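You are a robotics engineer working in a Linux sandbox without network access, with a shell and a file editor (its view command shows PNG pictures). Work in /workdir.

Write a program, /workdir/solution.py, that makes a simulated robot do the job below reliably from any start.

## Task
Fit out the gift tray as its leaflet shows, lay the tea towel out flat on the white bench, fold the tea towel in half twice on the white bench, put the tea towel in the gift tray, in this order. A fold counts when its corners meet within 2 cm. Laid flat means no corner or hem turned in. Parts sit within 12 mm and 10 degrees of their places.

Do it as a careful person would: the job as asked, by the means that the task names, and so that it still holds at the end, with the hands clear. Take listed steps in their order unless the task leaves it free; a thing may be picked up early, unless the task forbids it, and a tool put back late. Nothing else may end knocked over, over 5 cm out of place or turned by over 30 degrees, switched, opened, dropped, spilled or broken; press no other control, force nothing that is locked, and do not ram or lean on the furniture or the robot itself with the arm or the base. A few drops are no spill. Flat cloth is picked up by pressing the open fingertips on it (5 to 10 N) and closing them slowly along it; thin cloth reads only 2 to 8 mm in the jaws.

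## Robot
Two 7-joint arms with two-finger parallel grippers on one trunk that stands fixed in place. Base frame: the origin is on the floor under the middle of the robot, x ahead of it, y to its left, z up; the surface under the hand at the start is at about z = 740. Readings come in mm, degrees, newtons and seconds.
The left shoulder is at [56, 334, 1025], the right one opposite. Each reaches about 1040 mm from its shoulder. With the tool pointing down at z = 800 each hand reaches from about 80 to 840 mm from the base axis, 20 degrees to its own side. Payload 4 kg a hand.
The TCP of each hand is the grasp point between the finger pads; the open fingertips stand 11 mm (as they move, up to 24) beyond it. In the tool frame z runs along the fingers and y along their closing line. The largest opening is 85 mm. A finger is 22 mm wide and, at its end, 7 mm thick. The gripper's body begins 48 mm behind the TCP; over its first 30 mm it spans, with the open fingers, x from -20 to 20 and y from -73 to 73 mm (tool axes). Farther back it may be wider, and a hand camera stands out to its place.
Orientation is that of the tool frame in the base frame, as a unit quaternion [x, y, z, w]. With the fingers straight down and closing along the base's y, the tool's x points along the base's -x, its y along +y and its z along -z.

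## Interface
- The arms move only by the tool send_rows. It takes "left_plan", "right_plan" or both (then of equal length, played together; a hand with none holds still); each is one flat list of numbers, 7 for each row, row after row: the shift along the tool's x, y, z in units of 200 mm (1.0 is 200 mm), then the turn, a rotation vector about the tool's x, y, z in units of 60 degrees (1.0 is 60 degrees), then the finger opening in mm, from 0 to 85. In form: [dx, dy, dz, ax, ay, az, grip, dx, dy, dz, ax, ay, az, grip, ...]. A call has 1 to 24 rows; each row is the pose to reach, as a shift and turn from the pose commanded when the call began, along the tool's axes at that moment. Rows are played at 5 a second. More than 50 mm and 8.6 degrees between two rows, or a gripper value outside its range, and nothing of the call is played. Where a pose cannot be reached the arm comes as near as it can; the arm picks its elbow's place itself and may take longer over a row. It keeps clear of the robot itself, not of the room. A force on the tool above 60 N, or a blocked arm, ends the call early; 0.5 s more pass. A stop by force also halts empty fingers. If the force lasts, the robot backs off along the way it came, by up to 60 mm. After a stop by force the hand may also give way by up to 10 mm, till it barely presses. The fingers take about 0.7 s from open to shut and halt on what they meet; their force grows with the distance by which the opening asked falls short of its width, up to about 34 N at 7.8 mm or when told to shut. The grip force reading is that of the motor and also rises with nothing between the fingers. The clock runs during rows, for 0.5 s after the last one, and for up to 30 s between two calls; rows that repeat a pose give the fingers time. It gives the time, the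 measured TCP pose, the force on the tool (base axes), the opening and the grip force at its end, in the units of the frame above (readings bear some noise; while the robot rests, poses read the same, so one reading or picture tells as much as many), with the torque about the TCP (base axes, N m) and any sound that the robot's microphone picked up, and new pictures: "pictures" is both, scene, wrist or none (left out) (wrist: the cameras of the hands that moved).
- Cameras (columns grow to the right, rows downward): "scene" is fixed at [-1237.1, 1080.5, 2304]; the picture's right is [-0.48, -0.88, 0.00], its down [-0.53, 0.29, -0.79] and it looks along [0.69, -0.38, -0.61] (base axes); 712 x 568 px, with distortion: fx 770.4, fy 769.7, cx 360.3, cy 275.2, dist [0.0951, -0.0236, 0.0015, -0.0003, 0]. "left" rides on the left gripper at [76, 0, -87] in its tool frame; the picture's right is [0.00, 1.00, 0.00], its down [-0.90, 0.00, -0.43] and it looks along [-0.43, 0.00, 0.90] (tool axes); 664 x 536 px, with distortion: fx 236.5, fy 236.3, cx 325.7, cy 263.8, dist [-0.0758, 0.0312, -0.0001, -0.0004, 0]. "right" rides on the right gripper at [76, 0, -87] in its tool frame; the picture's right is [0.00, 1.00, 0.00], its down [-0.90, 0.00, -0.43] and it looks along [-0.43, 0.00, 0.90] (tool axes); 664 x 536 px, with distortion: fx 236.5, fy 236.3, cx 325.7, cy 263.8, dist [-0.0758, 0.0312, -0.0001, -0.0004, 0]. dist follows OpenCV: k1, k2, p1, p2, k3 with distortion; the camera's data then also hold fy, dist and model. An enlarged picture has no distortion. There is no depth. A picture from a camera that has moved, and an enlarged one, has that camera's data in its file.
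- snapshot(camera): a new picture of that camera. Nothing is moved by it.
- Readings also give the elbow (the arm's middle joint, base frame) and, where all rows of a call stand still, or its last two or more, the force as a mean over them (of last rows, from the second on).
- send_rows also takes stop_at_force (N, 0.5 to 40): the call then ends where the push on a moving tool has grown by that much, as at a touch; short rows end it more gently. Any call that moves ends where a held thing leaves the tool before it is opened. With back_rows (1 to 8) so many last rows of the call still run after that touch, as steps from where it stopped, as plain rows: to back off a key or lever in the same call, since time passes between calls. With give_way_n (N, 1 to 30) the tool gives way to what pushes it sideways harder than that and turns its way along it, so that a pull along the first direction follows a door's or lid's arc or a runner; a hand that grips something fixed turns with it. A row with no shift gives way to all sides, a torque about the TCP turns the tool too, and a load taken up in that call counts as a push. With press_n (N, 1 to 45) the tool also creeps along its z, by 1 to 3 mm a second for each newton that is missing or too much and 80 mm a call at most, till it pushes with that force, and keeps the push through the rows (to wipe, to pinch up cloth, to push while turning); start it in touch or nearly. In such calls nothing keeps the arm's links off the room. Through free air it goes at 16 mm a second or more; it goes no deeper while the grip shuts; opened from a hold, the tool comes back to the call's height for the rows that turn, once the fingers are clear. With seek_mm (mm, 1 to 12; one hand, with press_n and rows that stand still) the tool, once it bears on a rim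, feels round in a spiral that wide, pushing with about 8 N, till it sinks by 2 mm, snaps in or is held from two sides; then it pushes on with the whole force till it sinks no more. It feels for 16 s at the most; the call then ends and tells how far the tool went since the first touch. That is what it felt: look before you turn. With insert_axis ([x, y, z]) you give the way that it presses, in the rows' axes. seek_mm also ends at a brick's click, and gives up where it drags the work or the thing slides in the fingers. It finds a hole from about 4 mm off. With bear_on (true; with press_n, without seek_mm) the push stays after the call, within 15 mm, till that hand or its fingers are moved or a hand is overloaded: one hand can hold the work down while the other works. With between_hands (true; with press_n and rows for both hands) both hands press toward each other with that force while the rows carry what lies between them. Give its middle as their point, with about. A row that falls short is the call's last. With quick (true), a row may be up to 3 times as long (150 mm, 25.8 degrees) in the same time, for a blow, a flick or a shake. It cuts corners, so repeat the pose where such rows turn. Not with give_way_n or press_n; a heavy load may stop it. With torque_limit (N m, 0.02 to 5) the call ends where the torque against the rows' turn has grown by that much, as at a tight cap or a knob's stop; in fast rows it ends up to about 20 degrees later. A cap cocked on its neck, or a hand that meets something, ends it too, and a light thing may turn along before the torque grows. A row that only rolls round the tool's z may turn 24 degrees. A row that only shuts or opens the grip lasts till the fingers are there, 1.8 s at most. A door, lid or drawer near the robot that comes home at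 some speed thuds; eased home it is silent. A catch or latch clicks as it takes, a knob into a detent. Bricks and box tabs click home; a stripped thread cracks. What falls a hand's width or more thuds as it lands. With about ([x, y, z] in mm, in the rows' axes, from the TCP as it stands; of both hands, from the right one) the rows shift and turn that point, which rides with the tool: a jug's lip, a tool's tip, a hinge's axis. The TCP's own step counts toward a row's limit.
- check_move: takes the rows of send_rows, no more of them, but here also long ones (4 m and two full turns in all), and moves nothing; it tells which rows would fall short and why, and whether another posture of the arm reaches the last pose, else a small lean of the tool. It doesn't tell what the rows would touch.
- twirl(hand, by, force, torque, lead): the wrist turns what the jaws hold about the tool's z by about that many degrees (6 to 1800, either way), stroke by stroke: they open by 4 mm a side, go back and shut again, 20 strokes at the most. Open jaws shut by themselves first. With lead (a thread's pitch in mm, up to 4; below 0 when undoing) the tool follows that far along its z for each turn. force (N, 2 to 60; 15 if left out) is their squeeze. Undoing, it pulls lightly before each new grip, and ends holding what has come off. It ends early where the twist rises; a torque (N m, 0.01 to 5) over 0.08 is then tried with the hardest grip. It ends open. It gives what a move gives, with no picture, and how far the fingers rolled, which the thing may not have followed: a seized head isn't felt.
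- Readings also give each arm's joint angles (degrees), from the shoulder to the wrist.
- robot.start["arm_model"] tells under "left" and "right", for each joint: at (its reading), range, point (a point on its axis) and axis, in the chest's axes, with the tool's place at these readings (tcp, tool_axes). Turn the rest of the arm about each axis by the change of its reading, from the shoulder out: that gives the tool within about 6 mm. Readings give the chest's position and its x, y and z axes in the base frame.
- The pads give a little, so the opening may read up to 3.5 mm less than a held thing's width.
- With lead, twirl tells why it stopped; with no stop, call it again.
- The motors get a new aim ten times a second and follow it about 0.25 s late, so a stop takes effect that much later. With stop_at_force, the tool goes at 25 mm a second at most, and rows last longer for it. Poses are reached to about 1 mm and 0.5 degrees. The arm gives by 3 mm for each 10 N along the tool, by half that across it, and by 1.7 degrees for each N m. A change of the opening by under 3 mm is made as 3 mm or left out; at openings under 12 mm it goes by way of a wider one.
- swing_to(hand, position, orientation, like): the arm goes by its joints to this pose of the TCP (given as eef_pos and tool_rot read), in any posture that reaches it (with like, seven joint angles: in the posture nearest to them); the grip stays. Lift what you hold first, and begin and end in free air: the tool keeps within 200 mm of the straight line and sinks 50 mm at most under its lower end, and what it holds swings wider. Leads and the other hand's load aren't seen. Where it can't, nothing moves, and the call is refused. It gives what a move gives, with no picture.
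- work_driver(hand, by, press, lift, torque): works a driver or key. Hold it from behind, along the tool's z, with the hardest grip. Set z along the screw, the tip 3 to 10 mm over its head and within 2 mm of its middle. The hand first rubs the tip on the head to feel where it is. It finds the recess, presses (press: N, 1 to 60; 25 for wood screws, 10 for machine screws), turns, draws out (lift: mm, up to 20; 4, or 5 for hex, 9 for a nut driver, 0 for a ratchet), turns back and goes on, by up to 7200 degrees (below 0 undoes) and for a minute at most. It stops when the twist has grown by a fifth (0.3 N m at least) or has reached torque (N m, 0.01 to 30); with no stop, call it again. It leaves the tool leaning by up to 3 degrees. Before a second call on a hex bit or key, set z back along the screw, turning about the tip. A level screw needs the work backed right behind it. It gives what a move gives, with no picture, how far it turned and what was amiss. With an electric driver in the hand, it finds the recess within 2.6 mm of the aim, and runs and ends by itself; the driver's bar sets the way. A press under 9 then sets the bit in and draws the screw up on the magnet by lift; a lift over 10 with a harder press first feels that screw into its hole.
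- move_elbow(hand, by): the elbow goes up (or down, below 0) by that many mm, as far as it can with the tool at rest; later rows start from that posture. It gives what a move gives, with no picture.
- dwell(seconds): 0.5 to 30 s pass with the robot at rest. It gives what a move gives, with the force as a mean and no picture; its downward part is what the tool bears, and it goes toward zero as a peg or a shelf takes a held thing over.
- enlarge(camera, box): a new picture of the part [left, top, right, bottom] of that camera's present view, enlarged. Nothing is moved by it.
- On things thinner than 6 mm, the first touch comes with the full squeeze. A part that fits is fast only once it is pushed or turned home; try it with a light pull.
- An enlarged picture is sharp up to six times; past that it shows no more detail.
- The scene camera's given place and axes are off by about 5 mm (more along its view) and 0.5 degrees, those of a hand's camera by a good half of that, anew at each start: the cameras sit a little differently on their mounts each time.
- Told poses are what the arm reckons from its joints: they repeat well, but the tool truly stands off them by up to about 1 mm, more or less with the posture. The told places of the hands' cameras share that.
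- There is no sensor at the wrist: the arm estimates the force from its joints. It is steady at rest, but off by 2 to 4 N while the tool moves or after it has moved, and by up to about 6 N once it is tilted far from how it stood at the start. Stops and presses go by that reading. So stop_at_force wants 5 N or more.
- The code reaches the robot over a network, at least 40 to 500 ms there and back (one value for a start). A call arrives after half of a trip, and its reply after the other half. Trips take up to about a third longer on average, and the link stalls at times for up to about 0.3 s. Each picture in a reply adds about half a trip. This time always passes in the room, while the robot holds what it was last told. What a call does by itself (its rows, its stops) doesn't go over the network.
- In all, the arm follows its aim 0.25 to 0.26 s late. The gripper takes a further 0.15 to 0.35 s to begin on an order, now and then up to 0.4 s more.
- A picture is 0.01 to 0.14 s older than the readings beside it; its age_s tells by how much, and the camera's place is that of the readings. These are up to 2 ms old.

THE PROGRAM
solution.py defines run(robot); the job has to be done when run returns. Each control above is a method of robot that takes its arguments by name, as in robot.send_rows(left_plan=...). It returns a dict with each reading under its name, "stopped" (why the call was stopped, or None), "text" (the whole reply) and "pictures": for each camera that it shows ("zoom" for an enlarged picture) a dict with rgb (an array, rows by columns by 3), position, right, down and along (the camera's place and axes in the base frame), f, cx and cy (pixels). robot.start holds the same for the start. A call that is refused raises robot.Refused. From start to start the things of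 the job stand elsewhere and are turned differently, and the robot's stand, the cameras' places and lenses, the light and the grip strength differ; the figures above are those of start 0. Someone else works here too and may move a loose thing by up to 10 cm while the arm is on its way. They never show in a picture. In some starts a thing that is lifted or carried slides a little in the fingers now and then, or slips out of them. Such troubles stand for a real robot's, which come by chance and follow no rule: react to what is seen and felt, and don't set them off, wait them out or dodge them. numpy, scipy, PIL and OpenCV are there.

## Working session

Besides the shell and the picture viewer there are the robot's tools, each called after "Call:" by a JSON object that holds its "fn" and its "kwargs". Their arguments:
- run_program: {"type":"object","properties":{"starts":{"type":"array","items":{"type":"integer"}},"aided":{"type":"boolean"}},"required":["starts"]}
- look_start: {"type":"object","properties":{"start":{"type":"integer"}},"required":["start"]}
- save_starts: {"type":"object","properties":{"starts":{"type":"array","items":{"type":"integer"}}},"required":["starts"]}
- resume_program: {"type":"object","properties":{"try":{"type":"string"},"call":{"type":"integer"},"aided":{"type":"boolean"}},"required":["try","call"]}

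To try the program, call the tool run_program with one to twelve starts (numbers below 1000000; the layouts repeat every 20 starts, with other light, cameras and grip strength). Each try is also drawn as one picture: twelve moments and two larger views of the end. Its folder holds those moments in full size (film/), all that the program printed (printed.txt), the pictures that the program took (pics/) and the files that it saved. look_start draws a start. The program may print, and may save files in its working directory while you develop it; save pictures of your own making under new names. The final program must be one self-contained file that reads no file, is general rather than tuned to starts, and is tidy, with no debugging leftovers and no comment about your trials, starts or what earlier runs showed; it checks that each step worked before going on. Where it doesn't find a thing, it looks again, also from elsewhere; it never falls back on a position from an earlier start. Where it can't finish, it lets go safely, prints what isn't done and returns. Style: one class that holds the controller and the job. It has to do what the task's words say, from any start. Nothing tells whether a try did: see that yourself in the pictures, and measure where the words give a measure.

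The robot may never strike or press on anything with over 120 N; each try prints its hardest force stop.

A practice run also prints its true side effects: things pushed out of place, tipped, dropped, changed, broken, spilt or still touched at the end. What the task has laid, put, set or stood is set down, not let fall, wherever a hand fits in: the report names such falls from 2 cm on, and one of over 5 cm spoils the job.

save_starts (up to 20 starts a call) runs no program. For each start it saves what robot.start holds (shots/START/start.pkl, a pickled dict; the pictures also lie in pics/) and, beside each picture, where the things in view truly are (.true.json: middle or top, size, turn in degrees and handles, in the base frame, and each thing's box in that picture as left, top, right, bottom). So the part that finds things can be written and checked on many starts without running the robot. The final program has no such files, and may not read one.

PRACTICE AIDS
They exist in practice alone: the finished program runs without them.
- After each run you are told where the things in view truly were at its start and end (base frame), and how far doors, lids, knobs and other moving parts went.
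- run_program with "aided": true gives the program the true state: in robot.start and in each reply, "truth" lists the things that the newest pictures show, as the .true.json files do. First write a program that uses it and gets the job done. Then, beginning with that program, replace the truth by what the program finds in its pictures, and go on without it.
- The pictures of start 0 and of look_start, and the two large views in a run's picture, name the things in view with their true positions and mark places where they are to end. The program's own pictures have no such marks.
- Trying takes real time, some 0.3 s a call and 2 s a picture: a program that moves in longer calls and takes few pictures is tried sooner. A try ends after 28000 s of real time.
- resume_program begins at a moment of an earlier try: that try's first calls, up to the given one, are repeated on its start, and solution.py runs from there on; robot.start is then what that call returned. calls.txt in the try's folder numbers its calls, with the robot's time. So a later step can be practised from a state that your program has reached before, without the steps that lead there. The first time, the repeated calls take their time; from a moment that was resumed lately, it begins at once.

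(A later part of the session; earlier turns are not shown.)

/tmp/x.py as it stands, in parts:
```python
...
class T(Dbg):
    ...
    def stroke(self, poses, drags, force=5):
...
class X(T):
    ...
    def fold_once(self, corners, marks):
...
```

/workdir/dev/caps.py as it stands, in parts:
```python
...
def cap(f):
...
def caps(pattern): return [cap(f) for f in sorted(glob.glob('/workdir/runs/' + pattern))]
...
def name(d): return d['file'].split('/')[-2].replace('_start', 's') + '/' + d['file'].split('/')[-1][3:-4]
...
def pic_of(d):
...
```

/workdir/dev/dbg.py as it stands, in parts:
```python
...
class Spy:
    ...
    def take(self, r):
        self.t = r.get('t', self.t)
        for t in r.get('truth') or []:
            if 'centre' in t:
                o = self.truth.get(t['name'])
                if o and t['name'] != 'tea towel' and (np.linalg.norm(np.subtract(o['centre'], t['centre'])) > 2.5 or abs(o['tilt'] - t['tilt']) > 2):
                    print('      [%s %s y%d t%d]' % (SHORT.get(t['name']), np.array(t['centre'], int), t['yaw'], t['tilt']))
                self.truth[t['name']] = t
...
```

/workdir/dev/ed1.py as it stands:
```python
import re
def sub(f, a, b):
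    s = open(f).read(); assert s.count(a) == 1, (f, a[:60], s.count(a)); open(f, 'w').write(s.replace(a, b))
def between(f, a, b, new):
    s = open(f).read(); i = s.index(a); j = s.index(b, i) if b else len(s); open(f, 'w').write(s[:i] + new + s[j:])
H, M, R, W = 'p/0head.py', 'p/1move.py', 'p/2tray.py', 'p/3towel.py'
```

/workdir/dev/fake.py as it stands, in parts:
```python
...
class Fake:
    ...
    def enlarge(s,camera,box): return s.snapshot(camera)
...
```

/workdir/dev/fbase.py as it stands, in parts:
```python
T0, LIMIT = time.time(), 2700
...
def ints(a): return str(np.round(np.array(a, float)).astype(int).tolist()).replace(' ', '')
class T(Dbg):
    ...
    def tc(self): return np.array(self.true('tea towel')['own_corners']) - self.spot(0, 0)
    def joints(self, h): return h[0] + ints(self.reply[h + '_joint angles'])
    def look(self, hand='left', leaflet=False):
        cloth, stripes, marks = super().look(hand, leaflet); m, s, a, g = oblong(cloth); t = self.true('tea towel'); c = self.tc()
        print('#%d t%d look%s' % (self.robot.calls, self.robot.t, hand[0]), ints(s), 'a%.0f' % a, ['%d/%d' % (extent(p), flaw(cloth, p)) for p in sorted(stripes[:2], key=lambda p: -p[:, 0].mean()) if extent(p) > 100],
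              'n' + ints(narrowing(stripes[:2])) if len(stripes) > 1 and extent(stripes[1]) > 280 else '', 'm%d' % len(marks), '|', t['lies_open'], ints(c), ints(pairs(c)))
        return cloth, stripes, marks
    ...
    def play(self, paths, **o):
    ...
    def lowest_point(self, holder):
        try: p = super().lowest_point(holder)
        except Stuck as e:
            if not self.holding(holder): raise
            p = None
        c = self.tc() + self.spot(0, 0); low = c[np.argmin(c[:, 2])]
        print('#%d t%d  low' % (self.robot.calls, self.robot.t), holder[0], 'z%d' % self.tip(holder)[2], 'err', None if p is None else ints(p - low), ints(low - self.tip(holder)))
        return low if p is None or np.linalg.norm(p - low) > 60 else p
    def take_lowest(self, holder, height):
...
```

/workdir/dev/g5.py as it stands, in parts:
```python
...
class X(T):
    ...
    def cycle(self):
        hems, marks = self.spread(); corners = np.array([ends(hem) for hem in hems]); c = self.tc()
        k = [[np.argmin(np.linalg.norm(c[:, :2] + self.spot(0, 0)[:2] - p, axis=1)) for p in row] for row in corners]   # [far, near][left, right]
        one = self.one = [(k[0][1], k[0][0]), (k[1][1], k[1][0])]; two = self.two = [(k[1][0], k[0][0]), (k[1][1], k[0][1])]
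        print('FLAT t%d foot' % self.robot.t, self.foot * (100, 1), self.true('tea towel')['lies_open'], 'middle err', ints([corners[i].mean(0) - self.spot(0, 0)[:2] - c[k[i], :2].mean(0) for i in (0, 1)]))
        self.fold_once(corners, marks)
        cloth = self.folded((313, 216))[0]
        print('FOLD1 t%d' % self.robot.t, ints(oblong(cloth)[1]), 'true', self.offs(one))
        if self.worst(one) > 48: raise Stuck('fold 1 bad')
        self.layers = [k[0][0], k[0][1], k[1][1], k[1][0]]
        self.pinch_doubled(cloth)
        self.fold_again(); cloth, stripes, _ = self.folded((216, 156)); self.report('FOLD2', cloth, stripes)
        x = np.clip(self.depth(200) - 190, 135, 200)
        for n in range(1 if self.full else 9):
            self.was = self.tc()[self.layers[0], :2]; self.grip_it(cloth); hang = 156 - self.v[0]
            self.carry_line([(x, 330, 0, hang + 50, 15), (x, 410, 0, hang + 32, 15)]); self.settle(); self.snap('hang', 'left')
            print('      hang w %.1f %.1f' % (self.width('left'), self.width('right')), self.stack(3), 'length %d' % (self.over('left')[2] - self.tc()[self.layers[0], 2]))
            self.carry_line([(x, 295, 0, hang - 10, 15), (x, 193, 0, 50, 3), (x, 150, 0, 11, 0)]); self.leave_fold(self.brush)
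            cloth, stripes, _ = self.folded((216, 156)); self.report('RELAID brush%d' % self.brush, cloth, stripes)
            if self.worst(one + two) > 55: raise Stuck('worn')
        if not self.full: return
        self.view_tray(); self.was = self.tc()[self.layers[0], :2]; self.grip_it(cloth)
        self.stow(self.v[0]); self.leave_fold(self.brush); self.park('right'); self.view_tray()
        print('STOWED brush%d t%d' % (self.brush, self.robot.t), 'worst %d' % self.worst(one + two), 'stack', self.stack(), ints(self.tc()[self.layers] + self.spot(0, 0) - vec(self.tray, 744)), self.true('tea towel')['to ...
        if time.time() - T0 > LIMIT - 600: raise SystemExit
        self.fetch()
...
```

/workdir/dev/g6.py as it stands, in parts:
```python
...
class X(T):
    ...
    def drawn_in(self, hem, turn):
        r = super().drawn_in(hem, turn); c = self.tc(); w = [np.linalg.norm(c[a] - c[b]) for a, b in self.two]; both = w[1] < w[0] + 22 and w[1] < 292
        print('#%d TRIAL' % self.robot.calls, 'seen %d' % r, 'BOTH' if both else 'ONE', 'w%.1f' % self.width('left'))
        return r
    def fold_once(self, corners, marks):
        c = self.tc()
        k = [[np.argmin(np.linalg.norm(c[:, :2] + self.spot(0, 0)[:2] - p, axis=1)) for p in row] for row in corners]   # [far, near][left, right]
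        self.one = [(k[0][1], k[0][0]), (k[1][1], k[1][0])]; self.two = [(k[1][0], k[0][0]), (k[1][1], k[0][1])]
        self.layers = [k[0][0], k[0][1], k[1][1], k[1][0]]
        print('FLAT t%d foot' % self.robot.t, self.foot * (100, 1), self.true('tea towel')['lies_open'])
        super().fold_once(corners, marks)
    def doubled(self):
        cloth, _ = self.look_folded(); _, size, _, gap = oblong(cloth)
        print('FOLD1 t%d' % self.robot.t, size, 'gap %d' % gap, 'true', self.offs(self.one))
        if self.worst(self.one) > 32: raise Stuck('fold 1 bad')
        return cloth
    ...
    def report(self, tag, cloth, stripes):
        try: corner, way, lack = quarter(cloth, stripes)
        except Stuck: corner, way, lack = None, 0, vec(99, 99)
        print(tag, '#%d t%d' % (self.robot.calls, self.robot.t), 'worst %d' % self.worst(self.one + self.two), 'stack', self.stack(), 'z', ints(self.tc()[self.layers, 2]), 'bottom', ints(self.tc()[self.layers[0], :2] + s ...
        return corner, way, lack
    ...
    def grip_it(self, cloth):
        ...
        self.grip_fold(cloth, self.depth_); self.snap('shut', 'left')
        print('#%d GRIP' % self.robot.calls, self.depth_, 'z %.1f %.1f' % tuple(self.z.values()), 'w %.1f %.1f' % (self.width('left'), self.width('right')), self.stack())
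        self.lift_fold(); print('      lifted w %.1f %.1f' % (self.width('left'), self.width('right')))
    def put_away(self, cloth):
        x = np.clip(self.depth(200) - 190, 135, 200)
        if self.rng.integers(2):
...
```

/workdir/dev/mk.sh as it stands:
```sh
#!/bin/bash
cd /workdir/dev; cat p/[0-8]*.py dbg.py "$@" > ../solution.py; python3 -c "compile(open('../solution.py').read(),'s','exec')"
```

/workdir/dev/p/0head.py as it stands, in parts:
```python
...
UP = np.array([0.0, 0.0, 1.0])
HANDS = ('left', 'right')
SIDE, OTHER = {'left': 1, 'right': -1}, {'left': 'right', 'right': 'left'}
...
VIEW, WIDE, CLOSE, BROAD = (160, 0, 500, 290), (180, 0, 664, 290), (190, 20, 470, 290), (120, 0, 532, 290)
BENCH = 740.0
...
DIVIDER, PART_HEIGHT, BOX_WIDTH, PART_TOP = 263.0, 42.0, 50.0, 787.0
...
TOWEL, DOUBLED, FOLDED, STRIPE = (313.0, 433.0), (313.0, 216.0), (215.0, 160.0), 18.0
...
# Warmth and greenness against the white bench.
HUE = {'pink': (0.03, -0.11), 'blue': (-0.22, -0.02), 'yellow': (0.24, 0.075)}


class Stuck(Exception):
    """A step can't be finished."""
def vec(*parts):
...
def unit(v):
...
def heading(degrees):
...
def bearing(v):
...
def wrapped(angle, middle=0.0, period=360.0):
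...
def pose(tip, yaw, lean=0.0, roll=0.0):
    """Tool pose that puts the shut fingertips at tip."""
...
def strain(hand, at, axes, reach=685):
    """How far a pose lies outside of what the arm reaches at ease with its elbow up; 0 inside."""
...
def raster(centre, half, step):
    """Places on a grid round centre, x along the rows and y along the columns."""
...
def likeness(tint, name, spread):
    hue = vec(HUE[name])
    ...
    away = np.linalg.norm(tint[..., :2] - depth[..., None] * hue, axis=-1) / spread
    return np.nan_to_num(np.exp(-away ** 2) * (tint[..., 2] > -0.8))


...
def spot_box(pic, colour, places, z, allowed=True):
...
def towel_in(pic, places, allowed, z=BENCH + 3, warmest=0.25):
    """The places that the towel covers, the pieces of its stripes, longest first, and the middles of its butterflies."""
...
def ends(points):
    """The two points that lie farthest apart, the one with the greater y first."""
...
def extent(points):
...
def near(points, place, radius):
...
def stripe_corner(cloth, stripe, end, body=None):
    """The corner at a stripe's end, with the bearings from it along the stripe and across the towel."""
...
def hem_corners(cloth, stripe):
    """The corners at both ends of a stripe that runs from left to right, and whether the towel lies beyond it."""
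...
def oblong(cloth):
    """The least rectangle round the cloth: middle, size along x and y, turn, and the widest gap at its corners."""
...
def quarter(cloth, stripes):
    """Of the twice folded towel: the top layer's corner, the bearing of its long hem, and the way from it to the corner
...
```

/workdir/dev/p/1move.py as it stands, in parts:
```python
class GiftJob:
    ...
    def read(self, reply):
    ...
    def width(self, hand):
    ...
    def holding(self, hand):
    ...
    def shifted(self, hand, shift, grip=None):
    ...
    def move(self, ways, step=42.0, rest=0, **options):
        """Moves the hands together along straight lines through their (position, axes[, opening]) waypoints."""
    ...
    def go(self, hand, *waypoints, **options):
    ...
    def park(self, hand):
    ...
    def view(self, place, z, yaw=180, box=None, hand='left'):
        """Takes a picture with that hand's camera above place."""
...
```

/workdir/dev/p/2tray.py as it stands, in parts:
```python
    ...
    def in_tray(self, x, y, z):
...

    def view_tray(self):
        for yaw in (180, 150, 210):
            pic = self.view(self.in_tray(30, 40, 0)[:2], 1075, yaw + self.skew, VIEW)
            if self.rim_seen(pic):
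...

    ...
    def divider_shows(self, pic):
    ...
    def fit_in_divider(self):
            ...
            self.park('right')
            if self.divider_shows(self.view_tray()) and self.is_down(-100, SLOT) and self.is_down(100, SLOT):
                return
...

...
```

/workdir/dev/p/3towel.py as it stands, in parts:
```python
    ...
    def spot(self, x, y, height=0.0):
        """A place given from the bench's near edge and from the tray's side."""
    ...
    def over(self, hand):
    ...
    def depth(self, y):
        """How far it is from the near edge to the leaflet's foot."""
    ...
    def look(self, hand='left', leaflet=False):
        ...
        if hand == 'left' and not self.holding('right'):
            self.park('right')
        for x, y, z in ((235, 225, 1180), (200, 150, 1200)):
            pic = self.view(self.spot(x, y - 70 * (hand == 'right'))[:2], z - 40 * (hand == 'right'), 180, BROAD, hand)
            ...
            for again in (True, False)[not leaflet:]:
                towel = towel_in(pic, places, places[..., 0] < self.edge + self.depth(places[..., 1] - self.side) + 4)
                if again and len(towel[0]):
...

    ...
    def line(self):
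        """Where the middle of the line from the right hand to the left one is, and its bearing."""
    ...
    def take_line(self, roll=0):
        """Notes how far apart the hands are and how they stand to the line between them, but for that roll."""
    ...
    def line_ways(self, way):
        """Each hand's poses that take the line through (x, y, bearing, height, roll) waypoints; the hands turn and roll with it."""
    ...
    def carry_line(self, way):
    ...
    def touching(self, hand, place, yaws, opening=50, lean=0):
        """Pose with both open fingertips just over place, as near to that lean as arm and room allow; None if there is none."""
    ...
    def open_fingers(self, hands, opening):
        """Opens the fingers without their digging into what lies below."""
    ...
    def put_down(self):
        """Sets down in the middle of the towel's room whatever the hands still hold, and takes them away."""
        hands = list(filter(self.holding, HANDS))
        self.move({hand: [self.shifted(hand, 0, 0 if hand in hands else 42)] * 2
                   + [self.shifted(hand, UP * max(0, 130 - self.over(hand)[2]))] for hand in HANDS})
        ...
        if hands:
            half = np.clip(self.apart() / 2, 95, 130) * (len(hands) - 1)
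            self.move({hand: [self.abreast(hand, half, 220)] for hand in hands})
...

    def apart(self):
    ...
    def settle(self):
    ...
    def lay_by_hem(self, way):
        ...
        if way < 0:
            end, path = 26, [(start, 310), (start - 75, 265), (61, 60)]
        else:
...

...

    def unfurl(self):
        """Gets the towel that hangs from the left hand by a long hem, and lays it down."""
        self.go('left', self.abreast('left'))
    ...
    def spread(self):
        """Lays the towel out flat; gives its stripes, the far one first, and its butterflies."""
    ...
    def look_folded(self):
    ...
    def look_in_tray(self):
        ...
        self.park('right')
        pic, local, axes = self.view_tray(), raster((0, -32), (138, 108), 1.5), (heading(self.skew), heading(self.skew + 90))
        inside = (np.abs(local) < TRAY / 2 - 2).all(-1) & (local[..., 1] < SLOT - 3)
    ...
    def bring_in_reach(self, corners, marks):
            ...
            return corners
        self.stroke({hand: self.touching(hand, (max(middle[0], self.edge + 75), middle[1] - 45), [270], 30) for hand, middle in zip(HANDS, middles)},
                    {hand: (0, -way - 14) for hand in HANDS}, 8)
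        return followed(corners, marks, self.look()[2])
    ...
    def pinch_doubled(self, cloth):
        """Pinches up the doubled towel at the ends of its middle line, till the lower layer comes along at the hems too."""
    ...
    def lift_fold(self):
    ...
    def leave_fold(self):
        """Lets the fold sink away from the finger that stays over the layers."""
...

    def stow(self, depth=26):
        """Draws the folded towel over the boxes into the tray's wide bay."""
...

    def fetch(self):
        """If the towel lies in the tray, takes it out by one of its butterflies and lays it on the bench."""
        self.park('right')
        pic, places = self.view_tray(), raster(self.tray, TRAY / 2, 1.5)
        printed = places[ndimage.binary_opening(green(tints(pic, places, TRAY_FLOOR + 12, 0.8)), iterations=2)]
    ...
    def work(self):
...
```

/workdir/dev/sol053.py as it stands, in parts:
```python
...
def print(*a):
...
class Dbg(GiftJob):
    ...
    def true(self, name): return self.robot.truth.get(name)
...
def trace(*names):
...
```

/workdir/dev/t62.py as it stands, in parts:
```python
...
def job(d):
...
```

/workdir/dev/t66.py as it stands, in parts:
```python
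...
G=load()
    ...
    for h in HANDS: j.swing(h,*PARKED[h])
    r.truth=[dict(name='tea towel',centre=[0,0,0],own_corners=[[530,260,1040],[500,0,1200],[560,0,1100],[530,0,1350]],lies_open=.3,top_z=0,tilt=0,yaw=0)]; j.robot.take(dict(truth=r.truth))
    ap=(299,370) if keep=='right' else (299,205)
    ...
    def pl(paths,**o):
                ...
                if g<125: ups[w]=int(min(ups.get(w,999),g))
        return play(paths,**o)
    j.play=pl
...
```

```bash
cd /workdir/dev; sed -n '/^FLAT/,+3p' ../runs/057_start76/log.txt | head -5 | cut -c1-150; python3 - <<'E'
from t62 import *
d=[x for x in caps('057_start76/cap*look*') if x['call']==223][0]; j=job(d)
for y in range(250,110,-20):
    p=j.spot(33,y)[:2]; at,axes=pose(vec(p,BENCH+2),180)
    print(y,j.touching('right',p,[180]) is not None,int(strain('right',at,axes,704)), j.touching('left',j.spot(313,y-45)[:2],[270],30) is not None, j.touching('right',j.spot(75,y-45)[:2],[270],30) is not None)
E
```

```text
FLAT t482 foot [  2.  324.2] 1.0
      STROKE bring_in_reach r[75,203]+[0,-24]
#223 t482 !! the tea towel lies out of reach
#226 t487 fetch () -> None
FLAT t493 foot [  2.  324.2] 1.0
250 False 10 False True
230 True 0 False True
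210 True 0 False True
190 True 0 False True
170 True 0 False True
150 True 0 False True
130 True 0 False True
```

```bash
cd /workdir; for r in $(ls runs | cut -d_ -f1 | sort -u); do f=$(ls runs/${r}_*/solution.py 2>/dev/null | head -1); [ -n "$f" ] && grep -A1 -E "def (stow|scoop|grip_fold|take_packet|put_away|lift_packet|pick_packet|pack)" $f | grep '"""' | sed "s/^ */$r /" ; done | awk '{k=$0; sub(/^[0-9]+ /,"",k); if(!(k in s)){s[k]=1; print}}' | cut -c1-200; grep -l "STOW" runs/*/log.txt | cut -d/ -f2 | cut -d_ -f1 | uniq -c | tr '\n' ' '; grep -h -E "GRIP|hang w|RELAID|STOWED|lost on" runs/056_start*/log.txt | grep -A2 GRIP | grep -v '^--' | cut -c1-130 | head -48
```

```text
040 """Pose, rolled far over, that puts the outer edge of the lower fingertip at edge."""
040 """Scoops the folded towel up by its last fold and lays it in the tray's wide bay."""
052 """Scoops the folded towel up by its last fold and draws it over the boxes into the tray's wide bay."""
053 """Slides a finger of each hand that far under the folded towel's last fold and lifts it."""
053 """Draws the scooped towel over the boxes into the tray's wide bay."""
056 """Holds the folded towel down that far from its last fold with one finger of each hand; the other turns the fold up."""
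056 """Draws the folded towel over the boxes into the tray's wide bay."""
057 """Holds the folded towel down beside its last fold with one finger of each hand, while the other turns the fold up."""
      3 051      10 052       8 053       3 056       3 057 #420 GRIP (26, 1, 7, 8) z 1.5 2.0 w 3.6 3.9 [[-3,9],[0,12],[0,3]] moved [-3,9]
      hang w 2.1 2.7 [[-3,4,-3],[5,7,-2],[-3,11,6]] length 154
RELAID brush1 #429 t1030 worst 7 stack [[-2,7],[5,8],[1,3]] z [1,2,3,6] top 19 size [217,165] quarter [4,1,162,216]
#435 GRIP (40, 1, 7, 8) z -0.5 0.7 w 11.7 4.8 [[-1,8],[5,9],[0,3]] moved [13,-5]
STOWED brush0 t1064 worst 179 stack [[-140,50],[-158,50],[5,-15]] [[97,64,1],[-43,114,51],[-61,114,43],[102,49,3]] 809.0
#591 GRIP (34, 0, 7, 8) z -0.2 1.6 w 6.0 3.3 [[4,8],[-5,10],[4,-10]] moved [2,-16]
#305 GRIP (34, 0, 7, 8) z -0.1 0.9 w 7.2 6.0 [[10,8],[-6,10],[-1,0]] moved [3,-14]
      hang w 4.8 2.8 [[9,14,-2],[-13,31,3],[-6,31,21]] length 141
RELAID brush1 #314 t843 worst 21 stack [[5,9],[-14,7],[-6,-6]] z [1,2,11,12] top 27 size [224,162] quarter [16,-3,140,238]
#318 GRIP (26, 1, 7, 8) z 1.3 1.9 w 4.0 3.2 [[6,8],[-14,7],[-5,-6]] moved [5,-4]
      hang w 4.0 3.2 [[8,14,-2],[-7,29,1],[-3,30,22]] length 140
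RELAID brush0 #327 t875 worst 19 stack [[5,8],[-8,9],[0,-9]] z [1,2,11,12] top 20 size [220,163] quarter [17,3,148,218]
#331 GRIP (34, 0, 7, 8) z -0.2 1.1 w 6.0 5.5 [[6,6],[-10,6],[0,-20]] moved [8,-15]
      hang w 4.8 2.0 [[14,19,9],[-12,34,11],[7,34,43]] length 153
RELAID brush0 #340 t914 worst 35 stack [[11,-4],[-11,-4],[7,-33]] z [1,2,10,11] top 22 size [219,171] quarter [32,1,137,219]
#344 GRIP (30, 1, 7, 16) z 0.2 0.9 w 6.0 6.5 [[11,-5],[-12,-2],[3,-30]] moved [8,-5]
#345 t930 !! the tea towel was lost on the way
#382 GRIP (26, 1, 7, 8) z 2.0 2.2 w 4.4 6.5 [[6,6],[5,8],[6,-8]] moved [2,1]
      hang w 4.1 2.0 [[7,6,6],[7,9,5],[10,12,35]] length 146
RELAID brush0 #391 t991 worst 24 stack [[7,1],[7,3],[10,-21]] z [1,3,4,7] top 22 size [216,163] quarter [21,3,144,216]
#397 GRIP (30, 1, 7, 16) z 0.6 1.7 w 5.6 8.0 [[7,0],[6,3],[7,-31]] moved [11,-7]
STOWED brush1 t1026 worst 57 stack [[4,-1],[4,-1],[1,-56]] [[100,49,27],[104,48,29],[104,48,31],[101,-7,16]] 780.0
#222 GRIP (26, 1, 7, 8) z 1.9 1.8 w 4.3 7.5 [[8,5],[6,9],[10,-11]] moved [1,-3]
      hang w 4.3 3.5 [[10,2,3],[11,13,5],[16,19,32]] length 149
RELAID brush0 #231 t576 worst 28 stack [[11,0],[12,3],[19,-20]] z [1,3,5,7] top 18 size [218,164] quarter [19,1,146,219]
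#235 GRIP (30, 1, 18, 8) z 5.9 6.2 w 7.5 4.3 [[11,0],[13,3],[20,-25]] moved [-1,11]
      hang w 3.2 4.1 [[11,6,3],[12,19,5],[25,24,40]] length 156
RELAID brush0 #244 t610 worst 46 stack [[12,-1],[13,-1],[24,-39]] z [1,3,8,7] top 24 size [219,166] quarter [32,1,138,226]
#248 GRIP (40, 1, 7, 8) z 0.4 2.7 w 10.4 4.1 [[12,0],[13,0],[22,-38]] moved [6,1]
      hang w 10.4 3.2 [[-26,2,-2],[-28,13,-2],[23,71,37]] length 145
#430 GRIP (30, 1, 7, 16) z 0.8 0.9 w 4.3 6.4 [[3,4],[1,3],[15,-18]] moved [6,-4]
#431 t1088 !! the tea towel was lost on the way
#178 GRIP (30, 1, 7, 16) z 0.7 1.7 w 8.8 5.6 [[7,6],[4,8],[2,5]] moved [5,-4]
#179 t403 !! the tea towel was lost on the way
#579 GRIP (40, 1, 7, 8) z 0.6 1.5 w 11.5 5.9 [[18,24],[9,5],[20,-1]] moved [2,1]
      hang w 10.8 3.6 [[-5,-20,-14],[-15,21,-14],[30,51,26]] length 131
RELAID brush1 #588 t1280 worst 93 stack [[-19,-3],[-43,29],[28,-30]] z [7,2,22,5] top 35 size [229,201] quarter [29,0,139,233]
#411 GRIP (40, 1, 7, 8) z 0.8 0.8 w 4.3 11.3 [[-4,28],[-12,26],[-5,15]] moved [2,6]
      hang w 4.1 10.3 [[3,8,-18],[-5,23,-10],[-4,22,5]] length 125
RELAID brush0 #420 t1015 worst 22 stack [[0,22],[-8,19],[-5,5]] z [1,1,10,8] top 21 size [218,169] quarter [16,5,155,216]
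#426 GRIP (26, 1, 7, 8) z 2.4 2.2 w 6.5 6.0 [[0,23],[-8,20],[-2,2]] moved [1,0]
STOWED brush0 t1051 worst 169 stack [[-146,42],[-145,24],[-11,-1]] [[104,46,2],[-42,88,77],[-41,70,71],[93,45,4]] 821.0
#218 t527 !! the tea towel was lost on the way
#347 GRIP (30, 1, 7, 16) z 0.6 1.2 w 2.4 4.4 [[-9,33],[5,-1],[13,-4]] moved [4,0]
      hang w 2.4 3.6 [[-55,-56,-13],[-50,-37,-13],[29,14,17]] length 143
#539 t1195 !! the tea towel was lost on the way
```

```bash
cd /workdir; grep -h " low " runs/05[67]_start*/log.txt | python3 -c "
import sys,re,json,numpy as np
L=sys.stdin.read().split('\n')[:-1]; e=[(np.inf if 'None' in l else np.linalg.norm(json.loads(re.search(r'err (\S+)',l)[1]))) for l in L]; e=np.array(e); print(len(e),(e>25).sum(),(e>60).sum(),np.isinf(e).sum())"
grep -h '!!' runs/05[67]_start*/log.txt | cut -d'!' -f3 | sort | uniq -c | sort -rn
cd dev; rm -rf p_x7; cp -r p p_x7; cat > /tmp/e.py <<'E'
from ed1 import *
sub('dbg.py', "abs(o['tilt'] - t['tilt']) > 2):", "abs(o.get('tilt', 0) - t.get('tilt', 0)) > 2):")
sub('dbg.py', "t['yaw'], t['tilt']))", "t.get('yaw', 0), t.get('tilt', 0)))")
sub(H, "HUE = {'pink': (0.03, -0.11), 'blue': (-0.22, -0.02), 'yellow': (0.24, 0.075)}\n",
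 "HUE = {'pink': (0.03, -0.11), 'blue': (-0.22, -0.02), 'yellow': (0.24, 0.075)}\nBLEACHED = (0.135, 0.088)  # yellow in strong light\n")
sub(H, """    return np.nan_to_num(np.exp(-away ** 2) * (tint[..., 2] > -0.8))
""", """    if name == 'yellow':
        away = np.minimum(away, np.linalg.norm(tint[..., :2] - BLEACHED, axis=-1) / 0.06 + 2 * (tint[..., 2] < -0.25))
    return np.nan_to_num(np.exp(-away ** 2) * (tint[..., 2] > -0.8))
""")
sub(R, """    def view_tray(self):
""", """    def view_tray(self):
        self.park('right')
""")
sub(R, """            self.park('right')
            if self.divider_shows(self.view_tray())""", """            if self.divider_shows(self.view_tray())""")
sub(W, """        self.park('right')
        pic, local, axes = self.view_tray()""", """        pic, local, axes = self.view_tray()""")
sub(W, """        self.park('right')
        pic, places = self.view_tray()""", """        pic, places = self.view_tray()""")
sub(W, """        hands = list(filter(self.holding, HANDS))
        self.move({hand: [self.shifted(hand, 0, 0 if""", """        hands = list(filter(self.holding, HANDS))[:1 + (self.apart() > 240)]
        self.move({hand: [self.shifted(hand, 0, 0 if""")
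sub(W, "half = np.clip(self.apart() / 2, 95, 130) * (len(hands) - 1)", "half = min(self.apart() / 2, 130) * (len(hands) - 1)")
sub(W, "end, path = 26, [(start, 310), (start - 75, 265), (61, 60)]", "end, path = 50, [(start, 310), (start - 70, 265), (85, 60)]")
sub(W, """        self.stroke({hand: self.touching(hand, (max(middle[0], self.edge + 75), middle[1] - 45), [270], 30) for hand, middle in zip(HANDS, middles)},
                    {hand: (0, -way - 14) for hand in HANDS}, 8)""",
"""        inside = self.edge + vec(75, self.depth(200) - 65)
        self.stroke({hand: self.touching(hand, (np.clip(x, *inside), y - 45), [270], 30) for hand, (x, y) in zip(HANDS, middles)},
                    {hand: (0, -way - 14) for hand in HANDS}, 8)""")
E
PYTHONPATH=. python3 /tmp/e.py; python3 - <<'E'
from caps import *
import glob,time
# box detection on all saved overview/measure pictures, new against old colour model
old={}; exec(open('/workdir/dev/p_x7/0head.py').read(),old)
res=[]
for f in sorted(glob.glob('/workdir/runs/05[57]_start*/cap*findbox*')):
    d=cap(f); t=d['truth'].get('yellow peg box')
    if not t: continue
    q=pic_of(d); j=d['job']; c=np.array(t['centre'][:2]); 
    if abs(q['position'][1]-c[1])>300: continue
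    P=raster((j['tray'][0]+50,q['position'][1]),(270,390),3); x,y=np.moveaxis(P-j['tray'],-1,0); A=(x<90)|(y>640)|(np.maximum(abs(x),abs(y))<142)
    a=spot_box(q,'yellow',P,PART_TOP,A); b=old['spot_box'](q,'yellow',P,PART_TOP,A)
    res.append('%s %.2f/%d %.2f/%d'%(name(d)[:10],b[0],np.linalg.norm(b[1]-c),a[0],np.linalg.norm(a[1]-c)))
print(' | '.join(res[2::3]+[r for r in res if 's43' in r]))
E
```

```text
177 56 21 6
     26  the tea towel lies out of reach
     15  the tea towel isn't on the bench
     13  the tea towel was lost on the way
      4  opposite corners of the tea towel weren't found
      3  the tea towel doesn't lie flat in the gift tray
      3  far from folded
      2  worn
      1  the hands don't get down to the bench
057s41/024 0.47/7 0.53/7 | 057s43/025 0.25/122 0.45/2 | 057s45/014 0.71/1 0.73/1 | 057s45/028 0.68/1 0.70/1 | 057s46/024 0.65/3 0.66/3 | 057s49/024 0.60/4 0.62/4 | 057s51/024 0.68/2 0.70/2 | 057s54/024 0.66/0 0.68/0 | 057s59/022 0.74/3 0.76/3 | 057s59/036 0.70/3 0.72/3 | 057s75/019 0.75/3 0.77/3 | 057s76/019 0.61/3 0.65/3 | 057s43/015 0.27/43 0.47/2 | 057s43/020 0.25/124 0.47/1 | 057s43/025 0.25/122 0.45/2 | 057s43/030 0.41/2 0.59/2 | 057s43/032 0.33/477 0.52/5
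```

```bash
cd /workdir/dev; cat > /tmp/e.py <<'E'
from ed1 import *
sub('fbase.py', """        try: p = super().lowest_point(holder)
        except Stuck as e:
            if not self.holding(holder): raise
            p = None
""", """        p = super().lowest_point(holder)
""")
sub('fbase.py', "        return low if p is None or np.linalg.norm(p - low) > 60 else p", "        return p")
sub(W, """    def unfurl(self):
""", """    def corner_cut(self, point):
        \"\"\"Looks closely at a corner of the spread towel: by how much the cloth falls short of it.\"\"\"
        pic, places = self.view(point, 1000, 180, CLOSE), raster(point, 90, 1.25)
        cloth, stripes, _ = towel_in(pic, places, self.on_bench(places))
        seen = [(end, stripe) for stripe in stripes if extent(stripe) > 45 for end in ends(stripe) if np.linalg.norm(end - point) < 35]
        if not seen:
            return 99.0
        end, stripe = seen[0]
        return np.linalg.norm(cloth - stripe_corner(cloth, stripe, end, near(cloth, end, 70).mean(0) - end)[0], axis=1).min()

    def iron(self, corner):
        \"\"\"Wipes a corner outward and presses it, in case that it curls up.\"\"\"
        point, along, across = corner
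        inward = vec(unit(heading(along) + heading(across)), 0)
        touch = self.touching('left', point + 10 * inward[:2], [wrapped(bearing(inward) - 90, 180, 180), 180], 0)
        if touch:
            at, axes, _ = touch
            self.go('left', (at + 60 * UP + 24 * inward, axes, 0), (at + 15 * UP + 24 * inward, axes))
            self.go('left', (at + 3 * UP + 24 * inward, axes), (at + 2 * UP + 3 * inward, axes), (at, axes), step=8)
            self.play({'left': [self.shifted('left', 0)] * 4}, press_n=7)
            self.go('left', self.shifted('left', 15 * UP), self.shifted('left', 80 * UP))

    def unfurl(self):
""")
sub(W, """    def look(self, hand='left', leaflet=False):
""", """    def on_bench(self, places):
        return (places[..., 0] < self.edge + self.depth(places[..., 1] - self.side) + 4) & (places[..., 1] > self.side + 2)

    def look(self, hand='left', leaflet=False):
""")
sub(W, "towel_in(pic, places, places[..., 0] < self.edge + self.depth(places[..., 1] - self.side) + 4)", "towel_in(pic, places, self.on_bench(places))")
between(W, "    def stow(self, depth=26):", "    def fetch(self):", '''    def stow(self, hang):
        """Draws the folded towel, which hangs by that much, over the boxes into the tray's wide bay."""
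        end = 42 - hang
        self.carry_line([(*self.line(), hang + 100, 15)] + [
            (*(self.in_tray(0, y, 0) - self.spot(0, 0))[:2], self.skew, height, roll) for y, height, roll in (
                (215, hang + 100, 15), (190, hang + 28, 15), (end + 175, hang + 29, 15), (end + 108, 47 + 0.55 * hang, 10),
                (end + 43, 55, 3), (end, 15, 0))])

''')
sub(W, """        self.lift_fold()
        self.stow()""", """        self.lift_fold()
        self.stow(130)
        self.leave_fold()""")
E
PYTHONPATH=. python3 /tmp/e.py; cat > g7.py <<'E'
LIMIT = 3400
trace('fetch')
class X(T):
    def snap(self, tag, *hands):
        for h in hands: self.robot.tag = tag; self.robot.enlarge(camera=h, box=[206, 180, 446, 360])
    def offs(self, order, n=2):
        c = self.tc(); return ' '.join(ints(c[a, :n] - c[b, :n]) for a, b in order)
    def worst(self, order=None):
        c = self.tc(); return max(np.linalg.norm(c[a] - c[b]) for a, b in order or self.one + self.two)
    def stack(self, n=2):
        c = self.tc(); return ints(c[self.layers[1:], :n] - c[self.layers[0], :n])
    def ws(self): return 'w %.1f %.1f' % (self.width('left'), self.width('right'))
    def drawn_in(self, hem, turn):
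        r = super().drawn_in(hem, turn); c = self.tc(); w = [np.linalg.norm(c[a] - c[b]) for a, b in self.two]
        print('#%d TRIAL' % self.robot.calls, 'seen %d' % r, ints(w), self.ws())
        return r
    def cut(self, point):
        g = self.corner_cut(point); c = self.tc(); k = np.argmin(np.linalg.norm(c[:, :2] + self.spot(0, 0)[:2] - point, axis=1))
        return g, '#%d c%d cut %.1f z%d off %s' % (self.robot.calls, k, g, c[k, 2], ints(c[k, :2] + self.spot(0, 0)[:2] - point))
    def inspect(self, hems):
        cloth = self.last[0]
        for hem, row in zip(hems, 'FN'):
            for hand, corner in hem_corners(cloth, hem)[0].items():
                g, s = self.cut(corner[0]); z = int(s.split(' z')[1].split()[0])
                if g > 4 or z > 4:
                    self.iron(corner); s += '  IRONED ' + self.cut(corner[0])[1]
                print('   CORNER', row + hand[0].upper(), s)
    def look(self, hand='left', leaflet=False):
        self.last = super().look(hand, leaflet); return self.last
    def report(self, tag, look):
        try: cloth, stripes = look(); seen = 'excess ' + ints(oblong(cloth)[1] - FOLDED); seen += ' lack ' + ints(quarter(cloth, stripes)[2])
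        except Stuck as e: cloth, seen = None, 'REFUSED'
        print(tag, '#%d t%d' % (self.robot.calls, self.robot.t), 'worst %d' % self.worst(), 'stack', self.stack(), 'z', ints(self.tc()[self.layers, 2]), 'bottom', ints(self.tc()[self.layers[0], :2] + self.spot(0, 0)[:2] - self.tray), 'top %d' % (self.true('tea towel')['top_z'] - 740), seen)
        if cloth is None or self.worst() > 50: raise Stuck('worn')
        return cloth
    def lay_down(self, x, hang, end):
        self.carry_line([(x, 330, 0, hang + 35, 60), (x, 410, 0, hang + 18, 70)])
        self.settle(); self.snap('hang', 'left'); print('      hang', self.ws(), self.stack(3), 'length %d' % (self.over('left')[2] - self.tc()[self.layers[0], 2]))
        self.carry_line([(x, 295, 0, hang - 22, 65), (x, end + 40, 0, 25, 50), (x, end, 0, 9, 50)])
    def regrip(self, x, end):
        o = (30, 42)[self.rng.integers(2)]; deeper = (0, 4)[self.rng.integers(2)]; w = self.ws()
        start = {h: (self.at[h].copy(), self.axes[h], self.axes[h][:, 1] * np.sign(self.axes[h][2, 1])) for h in HANDS}
        def rows(os, d): return {h: [(at + up * v / 2 + vec(0, d, 0), axes, v) for v in os] for h, (at, axes, up) in start.items()}
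        self.play(rows([o / 3, o * 2 / 3, o, o, o], 0)); self.settle(); self.snap('open', 'left', 'right'); s = self.stack(3)
        self.play(rows([o, o * .75, o / 2, o / 4, 0, 0, 0], deeper)); self.snap('shut', 'left')
        print('#%d KEEP o%d d%d' % (self.robot.calls, o, deeper), w, '->', self.ws(), 'on bench', s)
        self.carry_line([(x, end + 40, 0, 30, 50), (x, 265, 0, 125, 40), (x, 290, 0, 185, 15)])
    def relay(self, x, hang):
        self.carry_line([(x, 330, 0, hang + 50, 15), (x, 410, 0, hang + 32, 15)]); self.settle(); self.snap('hang', 'left')
        print('      hang', self.ws(), self.stack(3), 'length %d' % (self.over('left')[2] - self.tc()[self.layers[0], 2]))
        end = 285 - hang
        self.carry_line([(x, end + hang + 15, 0, hang - 10, 15), (x, end + 0.33 * hang, 0, 0.38 * hang, 3), (x, end, 0, 11, 0)])
    def pinch_packet(self, cloth):
        middle, _, turn, _ = oblong(cloth); along, out, poses = heading(turn), heading(turn + 90), {}
        kind, o = (('par', 60), ('par', 80), ('perp', 44))[self.rng.integers(3)]; slant = (0, 10)[self.rng.integers(2)] * (kind == 'par'); force = (10, 16)[self.rng.integers(2)]
        for hand in HANDS:
            place = middle + (SIDE[hand] * 82 - 4) * along if kind == 'par' else middle + SIDE[hand] * 78 * along
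            fold = np.percentile((cloth[np.abs((cloth - place) @ along) < 14] - place) @ out, 0.5)
            at = place + (fold + (12 + o / 2 if kind == 'par' else 13)) * out
            poses[hand] = (*pose(vec(at, BENCH + 5), (180 if kind == 'par' else 270) + turn), o)
        s = vec(slant * out, 0)
        if not self.move({h: [(at + 75 * UP - s, axes, o), (at + 22 * UP - s, axes)] for h, (at, axes, o) in poses.items()}): raise Stuck('not down')
        self.move({h: [(at, axes)] for h, (at, axes, o) in poses.items()}, step=8)
        self.play({h: [self.shifted(h, 0)] * 6 for h in HANDS}, press_n=force); self.snap('down', 'left'); z = [self.over(h)[2] for h in HANDS]; s0 = self.stack()
        self.play({h: [self.shifted(h, 0, o * k) for k in vec(np.linspace(1, 0, 2 + o // 9)[1:], 0, 0)] for h in HANDS}, press_n=force); w = self.ws()
        self.play({h: [self.shifted(h, height * UP) for height in (2.5, 2.5, 2.5, 8, 16, 25)] for h in HANDS}); self.snap('shut', 'left', 'right')
        print('#%d PINCH %s o%d slant%d f%d z%s' % (self.robot.calls, kind, o, slant, force, ints(z)), 'pressed', s0, w, '->', self.ws(), self.stack())
        self.take_line(); self.kind, self.o = kind, o
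        hang = 144 - o if kind == 'par' else 132
        self.carry_line([(*(self.line() + (0, 0.3 * hang, 0)), 0.65 * hang, 10)])
        return hang
    def unpinch(self):
        push = self.rng.integers(2); o = self.o; across = vec(heading(self.line()[2] + 90), 0); line = vec(heading(self.line()[2]), 0)
        away = {h: -across if self.kind == 'par' else SIDE[h] * line for h in HANDS}; os = vec(0, np.linspace(0, o, 2 + o // 10), o)
        self.play({h: [self.shifted(h, away[h] * v / 2 * (1 if self.kind == 'par' else 0.5) - push * 4 * UP, v) for v in os] for h in HANDS}, **(dict(press_n=4) if push else {}))
        self.move({h: [self.shifted(h, z * UP) for z in (15, 45, 110)] for h in HANDS}); return 'push%d' % push
    def fold_and_stow(self):
        self.done = 1
        hems, marks = self.spread(); corners = np.array([ends(hem) for hem in hems]); c = self.tc()
        k = [[np.argmin(np.linalg.norm(c[:, :2] + self.spot(0, 0)[:2] - p, axis=1)) for p in row] for row in corners]   # [far, near][left, right]
        self.one = [(k[0][1], k[0][0]), (k[1][1], k[1][0])]; self.two = [(k[1][0], k[0][0]), (k[1][1], k[0][1])]
        self.layers = [k[0][0], k[0][1], k[1][1], k[1][0]]
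        print('FLAT t%d foot' % self.robot.t, self.foot * (100, 1), self.true('tea towel')['lies_open'])
        self.inspect(hems); hems = sorted(self.look()[1][:2], key=lambda s: -s[:, 0].mean()); corners = np.array([ends(hem) for hem in hems])
        self.fold_once(corners, self.last[2])
        cloth, _ = self.look_folded(); _, size, _, gap = oblong(cloth)
        print('FOLD1 t%d' % self.robot.t, size, 'gap %d' % gap, 'true', self.offs(self.one))
        if self.worst(self.one) > 32: raise Stuck('fold 1 bad')
        self.view_tray(); self.pinch_doubled(cloth)
        start, x = self.line(), np.clip(self.depth(200) - 190, 135, 200)
        self.carry_line([(*(start + share * ((x, 110, 0) - start)), 190, 25 * share) for share in np.linspace(0, 1, 7)])
        self.lay_down(x, 150, 150); route = self.rng.integers(5)
        if route < 3:
            self.regrip(x, 150)
            if route == 0: self.stow(136); self.leave_fold(); self.report('STOWED keep', self.look_in_tray); self.done = 3; return
            self.relay(x, 136); self.leave_fold(); cloth = self.report('RELAID keep', self.look_folded)
        else:
            self.open_fingers(HANDS, 31); self.move(self.line_ways([(x, 128, 0, 40, 48), (x, 128, 0, 140, 25)]))
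            cloth = self.report('FOLD2', self.look_folded)
        for n in range(3):
            self.relay(x, self.pinch_packet(cloth)); cloth = self.report('RELAID ' + self.unpinch(), self.look_folded)
        self.stow(self.pinch_packet(cloth)); self.done = 3; self.report('STOWED ' + self.unpinch(), self.look_in_tray)
        if time.time() - T0 > LIMIT - 600: raise SystemExit
def run(robot):
    j = X(robot); j.rng = np.random.default_rng(int(j.at['left'][0] * 10 + j.at['right'][1] * 1000) % 100000)
    try: j.work()
    except SystemExit: pass
    except Exception:
        import traceback; print(traceback.format_exc()[-1500:])
E
cat t66.py | cut -c1-220
```

```text
from fake import *
import itertools
G=load()
def marks(j,c,n=5): return [j.spot(c[0]+dx,c[1]+dy)[:2] for dx in (-80,0,80) for dy in (160,80,0,-80,-160)[:n]]
for n,((tx,ty,depth),keep) in enumerate(itertools.product(LAYOUTS+((380,-130,400),(380,-30,400),(430,-30,318),(380,20,340)),HANDS[:1])):
    r=Fake(); j=G['X'](r); j.rng=np.random.default_rng(0)
    j.tray=vec(tx,ty); j.edge,j.side,j.board,j.foot=tx-199,ty+135,470,vec(0,depth)
    for h in HANDS: j.swing(h,*PARKED[h])
    r.truth=[dict(name='tea towel',centre=[0,0,0],own_corners=[[530,260,1040],[500,0,1200],[560,0,1100],[530,0,1350]],lies_open=.3,top_z=0,tilt=0,yaw=0)]; j.robot.take(dict(truth=r.truth))
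    ap=(299,370) if keep=='right' else (299,205)
    tri=np.array([(70,35),(70,535),ap]); pts=raster((200,300),(200,290),2).reshape(-1,2); pts=pts[[cv2.pointPolygonTest(np.float32(tri),tuple(map(float,p)),False)>0 for p in pts[:]]]
    k=vec(70,35) if keep=='right' else vec(70,535); d=unit(k-ap); nn=heading(bearing(d)+90); nn*=-np.sign(nn[0])
    st=np.array([ap+d*s+nn*(18+w) for s in range(0,400,2) for w in (-3,0,3)])
    O=j.spot(0,0)[:2]; X=min(depth-160,184)
    def half(l,far=True):
        c,s=flat(j,(X,245)); s[far]=rect(j,(X+(138.5 if far else -138.5),245),(6,l)); return c,s
    q=[(rect(j,(200,260),(150,150)),[]),(pts+O,[st+O]),flat(j,(160,240),l=405),half(400),half(415),half(400,False),flat(j,(X,245))]
    x1=min(172,depth-166); x2=np.clip(depth-190,135,200); stage=[0]
    def look(hand='left',leaflet=False):
        if hand=='left' and not j.holding('right'): j.park('right')
        j.go(hand,(*reaching(hand,j.spot(159,225-70*(hand=='right'),330-40*(hand=='right')),180),85)); 
        f=sys._getframe(1); who=f.f_code.co_name
        if who=='bring_in_reach': return None,None,marks(j,(X,245+j.drag))
        if who=='look_folded':
            stage[0]+=1
            if stage[0]>1: return rect(j,(x2,215),(216,156)),[rect(j,(x2,275-15*(stage[0]%2==0)),(216,6))],[]
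            return rect(j,(x1,220),(313,220)),[rect(j,(x1+k*138,210),(6,226)) for k in (-1,1)],marks(j,(x1,90),2)
        return (*(q.pop(0) if len(q)>1 else q[0]),marks(j,(X,245)))
    j.look=look; j.z=dict(a=0,b=0); cnt=[0]
    def lit():
        j.park('right'); cnt[0]+=1; c=j.tray-j.spot(0,0)[:2]
        return rect(j,c+(0,-35),(216,156)),[rect(j,c+(0,25-15*(cnt[0]%2)),(216,6))]
    j.look_in_tray=lit
    j.look=look; j.measure_bench=lambda:0; j.view_tray=lambda:0; j.survey=lambda:0; j.fetch=lambda:0
    def picture(hand,box=None): return dict(position=j.at[hand]+j.axes[hand]@CAMERA)
    j.picture=picture; G['tints']=lambda *a:np.zeros((3,3,3))
    di=[0,50,50]; j.drawn_in=lambda *a:di.pop(0); j.worst=lambda o:20
    def ht(pic,place,way,lm):
        h='left' if way>0 else 'right'; z=j.tip(h)[2]-(380 if h=='left' else 470); return vec(place,z) if z<1077 else None
    G['hanging_tip']=ht
    def note(e): print('NOTE',e)
    j.note=note
    j.lowest_point=lambda h:G['GiftJob'].lowest_point(j,h)
    st0=j.stroke
    def st1(p,d,force=5): j.drag=list(d.values())[0][1]; st0(p,d,force)
    j.stroke=st1
    gaps={}; ups={}; play=j.play
    def pl(paths,**o):
        if len(paths)==2:
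            for (a,A,_),(b,B,_) in zip(paths['left'],paths['right']):
                s=np.linspace(100,310,8)[:,None]; g=np.linalg.norm((a-s*A[:,2])[:,None]-(b-s*B[:,2]),axis=-1).min(); w=r.where()
                if g<165: gaps[w]=int(min(gaps.get(w,999),g))
                U=SHOULDER['left']+np.linspace(0,1,20)[:,None]*posture('left',a,A)[1]; g=np.linalg.norm(U[:,None]-(b-np.linspace(60,310,14)[:,None]*B[:,2]),axis=-1).min()
                if g<125: ups[w]=int(min(ups.get(w,999),g))
        return play(paths,**o)
    j.play=pl
    try: j.fold_and_stow()
    except G['Stuck'] as e: print('STUCK',e)
    print(tx,ty,depth,keep,int(r.r['t']),len(q),*[(k,v) for k,v in r.bad.items() if 'lowest' not in k[0] and 'look' not in k[0]],gaps,'UP',ups)
```

```bash
cd /workdir/dev; cat fbase.py g7.py > /tmp/x.py; ./mk.sh /tmp/x.py; python3 - <<'E'
s=open('t66.py').read()
s=s.replace("j.rng=np.random.default_rng(0)","j.rng=np.random.default_rng(n)")
s=s.replace("        return (*(q.pop(0) if len(q)>1 else q[0]),marks(j,(X,245)))","        j.last=(*(q.pop(0) if len(q)>1 else q[0]),marks(j,(X,245))); return j.last")
s=s.replace("j.worst=lambda o:20","j.worst=lambda o=0:20; G['towel_in']=lambda *a:(np.empty((0,2)),[],[])")
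s=s.replace("for n,((tx","import builtins\nfor n,((tx")
open('t72.py','w').write(s)
E
python3 t72.py 2>&1 | cut -c1-420 | tail -14; tail -22 log.txt | cut -c1-150
```

```text
380 -130 340 left 501 1 (('unfurl:1262', 'l'), (24, -34, [399, 357, 1083])) (('travel:623', 'l'), (133, 35, [140, 272, 914])) {'pinch_packet:1691': 146, 'pinch_packet:1692': 156, 'pinch_packet:1693': 156, 'pinch_packet:1694': 156, 'pinch_packet:1695': 156, 'pinch_packet:1699': 156, 'relay:1678': 156, 'relay:1681': 156, 'unpinch:1704': 156, 'unpinch:1705': 163, 'stow:1440': 163} UP {'fold_once:1347': 108, 'relay:1678'
380 20 370 left 556 1 (('unfurl:1262', 'l'), (21, -46, [398, 432, 1083])) (('travel:623', 'l'), (132, -31, [143, 380, 914])) (('pinch_packet:1691', 'r'), (15, -72, [275, 344, 843])) {'pinch_packet:1691': 149, 'pinch_packet:1692': 156, 'pinch_packet:1693': 156, 'pinch_packet:1694': 156, 'pinch_packet:1695': 156, 'pinch_packet:1699': 156, 'relay:1678': 157, 'relay:1681': 156, 'unpinch:1704': 156, 'stow:1440': 164, 'unp
430 -130 330 left 503 1 (('unfurl:1262', 'l'), (17, -40, [432, 367, 1119])) (('travel:623', 'l'), (84, 26, [182, 267, 916])) {'pinch_packet:1691': 149, 'pinch_packet:1692': 156, 'pinch_packet:1693': 156, 'pinch_packet:1694': 156, 'pinch_packet:1695': 156, 'pinch_packet:1699': 156, 'relay:1678': 156, 'relay:1681': 156, 'unpinch:1704': 156, 'unpinch:1705': 163, 'stow:1440': 163} UP {}
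430 -30 340 left 529 1 (('unfurl:1262', 'l'), (16, -50, [437, 409, 1142])) (('travel:623', 'l'), (87, -6, [189, 344, 916])) {'pinch_packet:1691': 150, 'pinch_packet:1692': 156, 'pinch_packet:1693': 156, 'pinch_packet:1694': 156, 'pinch_packet:1695': 156, 'pinch_packet:1699': 156, 'relay:1681': 156, 'unpinch:1704': 156, 'unpinch:1705': 163, 'relay:1678': 157, 'stow:1440': 163} UP {'bring_in_reach:1331': 108, 'fold_onc
480 -80 400 left 507 1 (('travel:623', 'l'), (42, 13, [238, 285, 915])) {'pinch_packet:1691': 152, 'pinch_packet:1692': 156, 'pinch_packet:1693': 156, 'pinch_packet:1694': 156, 'pinch_packet:1695': 156, 'pinch_packet:1699': 156, 'relay:1678': 157, 'relay:1681': 156, 'unpinch:1704': 137, 'stow:1440': 137, 'unpinch:1705': 158} UP {'fold_once:1347': 110}
480 20 345 left 535 1 (('travel:623', 'l'), (29, -12, [244, 370, 917])) (('pinch_packet:1691', 'r'), (40, -66, [350, 344, 843])) (('pinch_packet:1692', 'r'), (32, -66, [350, 344, 783])) (('pinch_packet:1693', 'r'), (31, -66, [350, 344, 768])) (('pinch_packet:1694', 'r'), (31, -66, [350, 344, 768])) (('pinch_packet:1695', 'r'), (33, -66, [350, 344, 793])) {'pinch_packet:1691': 153, 'pinch_packet:1692': 156, 'pinch_pac
380 -130 400 left 515 1 (('unfurl:1262', 'l'), (24, -34, [399, 357, 1083])) (('travel:623', 'l'), (129, 34, [144, 271, 914])) {'pinch_packet:1691': 154, 'pinch_packet:1692': 163, 'pinch_packet:1693': 164, 'pinch_packet:1694': 164, 'pinch_packet:1695': 164, 'pinch_packet:1699': 164, 'relay:1678': 164, 'relay:1681': 164, 'unpinch:1704': 164, 'unpinch:1705': 164, 'stow:1440': 164} UP {'fold_once:1347': 93, 'fold_once:13
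380 -30 400 left 525 1 (('unfurl:1262', 'l'), (22, -42, [398, 407, 1083])) (('travel:623', 'l'), (137, -8, [140, 342, 914])) {'pinch_packet:1691': 148, 'pinch_packet:1692': 156, 'pinch_packet:1693': 156, 'pinch_packet:1694': 156, 'pinch_packet:1695': 156, 'pinch_packet:1699': 156, 'relay:1678': 157, 'relay:1681': 156, 'unpinch:1704': 156, 'unpinch:1705': 164, 'stow:1440': 164} UP {'bring_in_reach:1331': 98, 'fold_onc
430 -30 318 left 530 1 (('unfurl:1262', 'l'), (16, -50, [437, 409, 1142])) (('travel:623', 'l'), (110, -7, [166, 344, 915])) {'pinch_packet:1691': 150, 'pinch_packet:1692': 156, 'pinch_packet:1693': 156, 'pinch_packet:1694': 156, 'pinch_packet:1695': 156, 'pinch_packet:1699': 156, 'relay:1678': 157, 'relay:1681': 156, 'unpinch:1704': 156, 'unpinch:1705': 163, 'stow:1440': 163} UP {'bring_in_reach:1331': 117, 'fold_on
380 20 340 left 559 1 (('unfurl:1262', 'l'), (21, -46, [398, 432, 1083])) (('travel:623', 'l'), (136, -31, [139, 378, 914])) (('relay:1678', 'r'), (16, -76, [233, 541, 910])) {'pinch_packet:1691': 149, 'pinch_packet:1692': 156, 'pinch_packet:1693': 156, 'pinch_packet:1694': 156, 'pinch_packet:1695': 156, 'pinch_packet:1699': 156, 'relay:1678': 158, 'relay:1681': 156, 'unpinch:1704': 156, 'stow:1440': 156} UP {'bring_tail: cannot open 'log.txt' for reading: No such file or directory
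```

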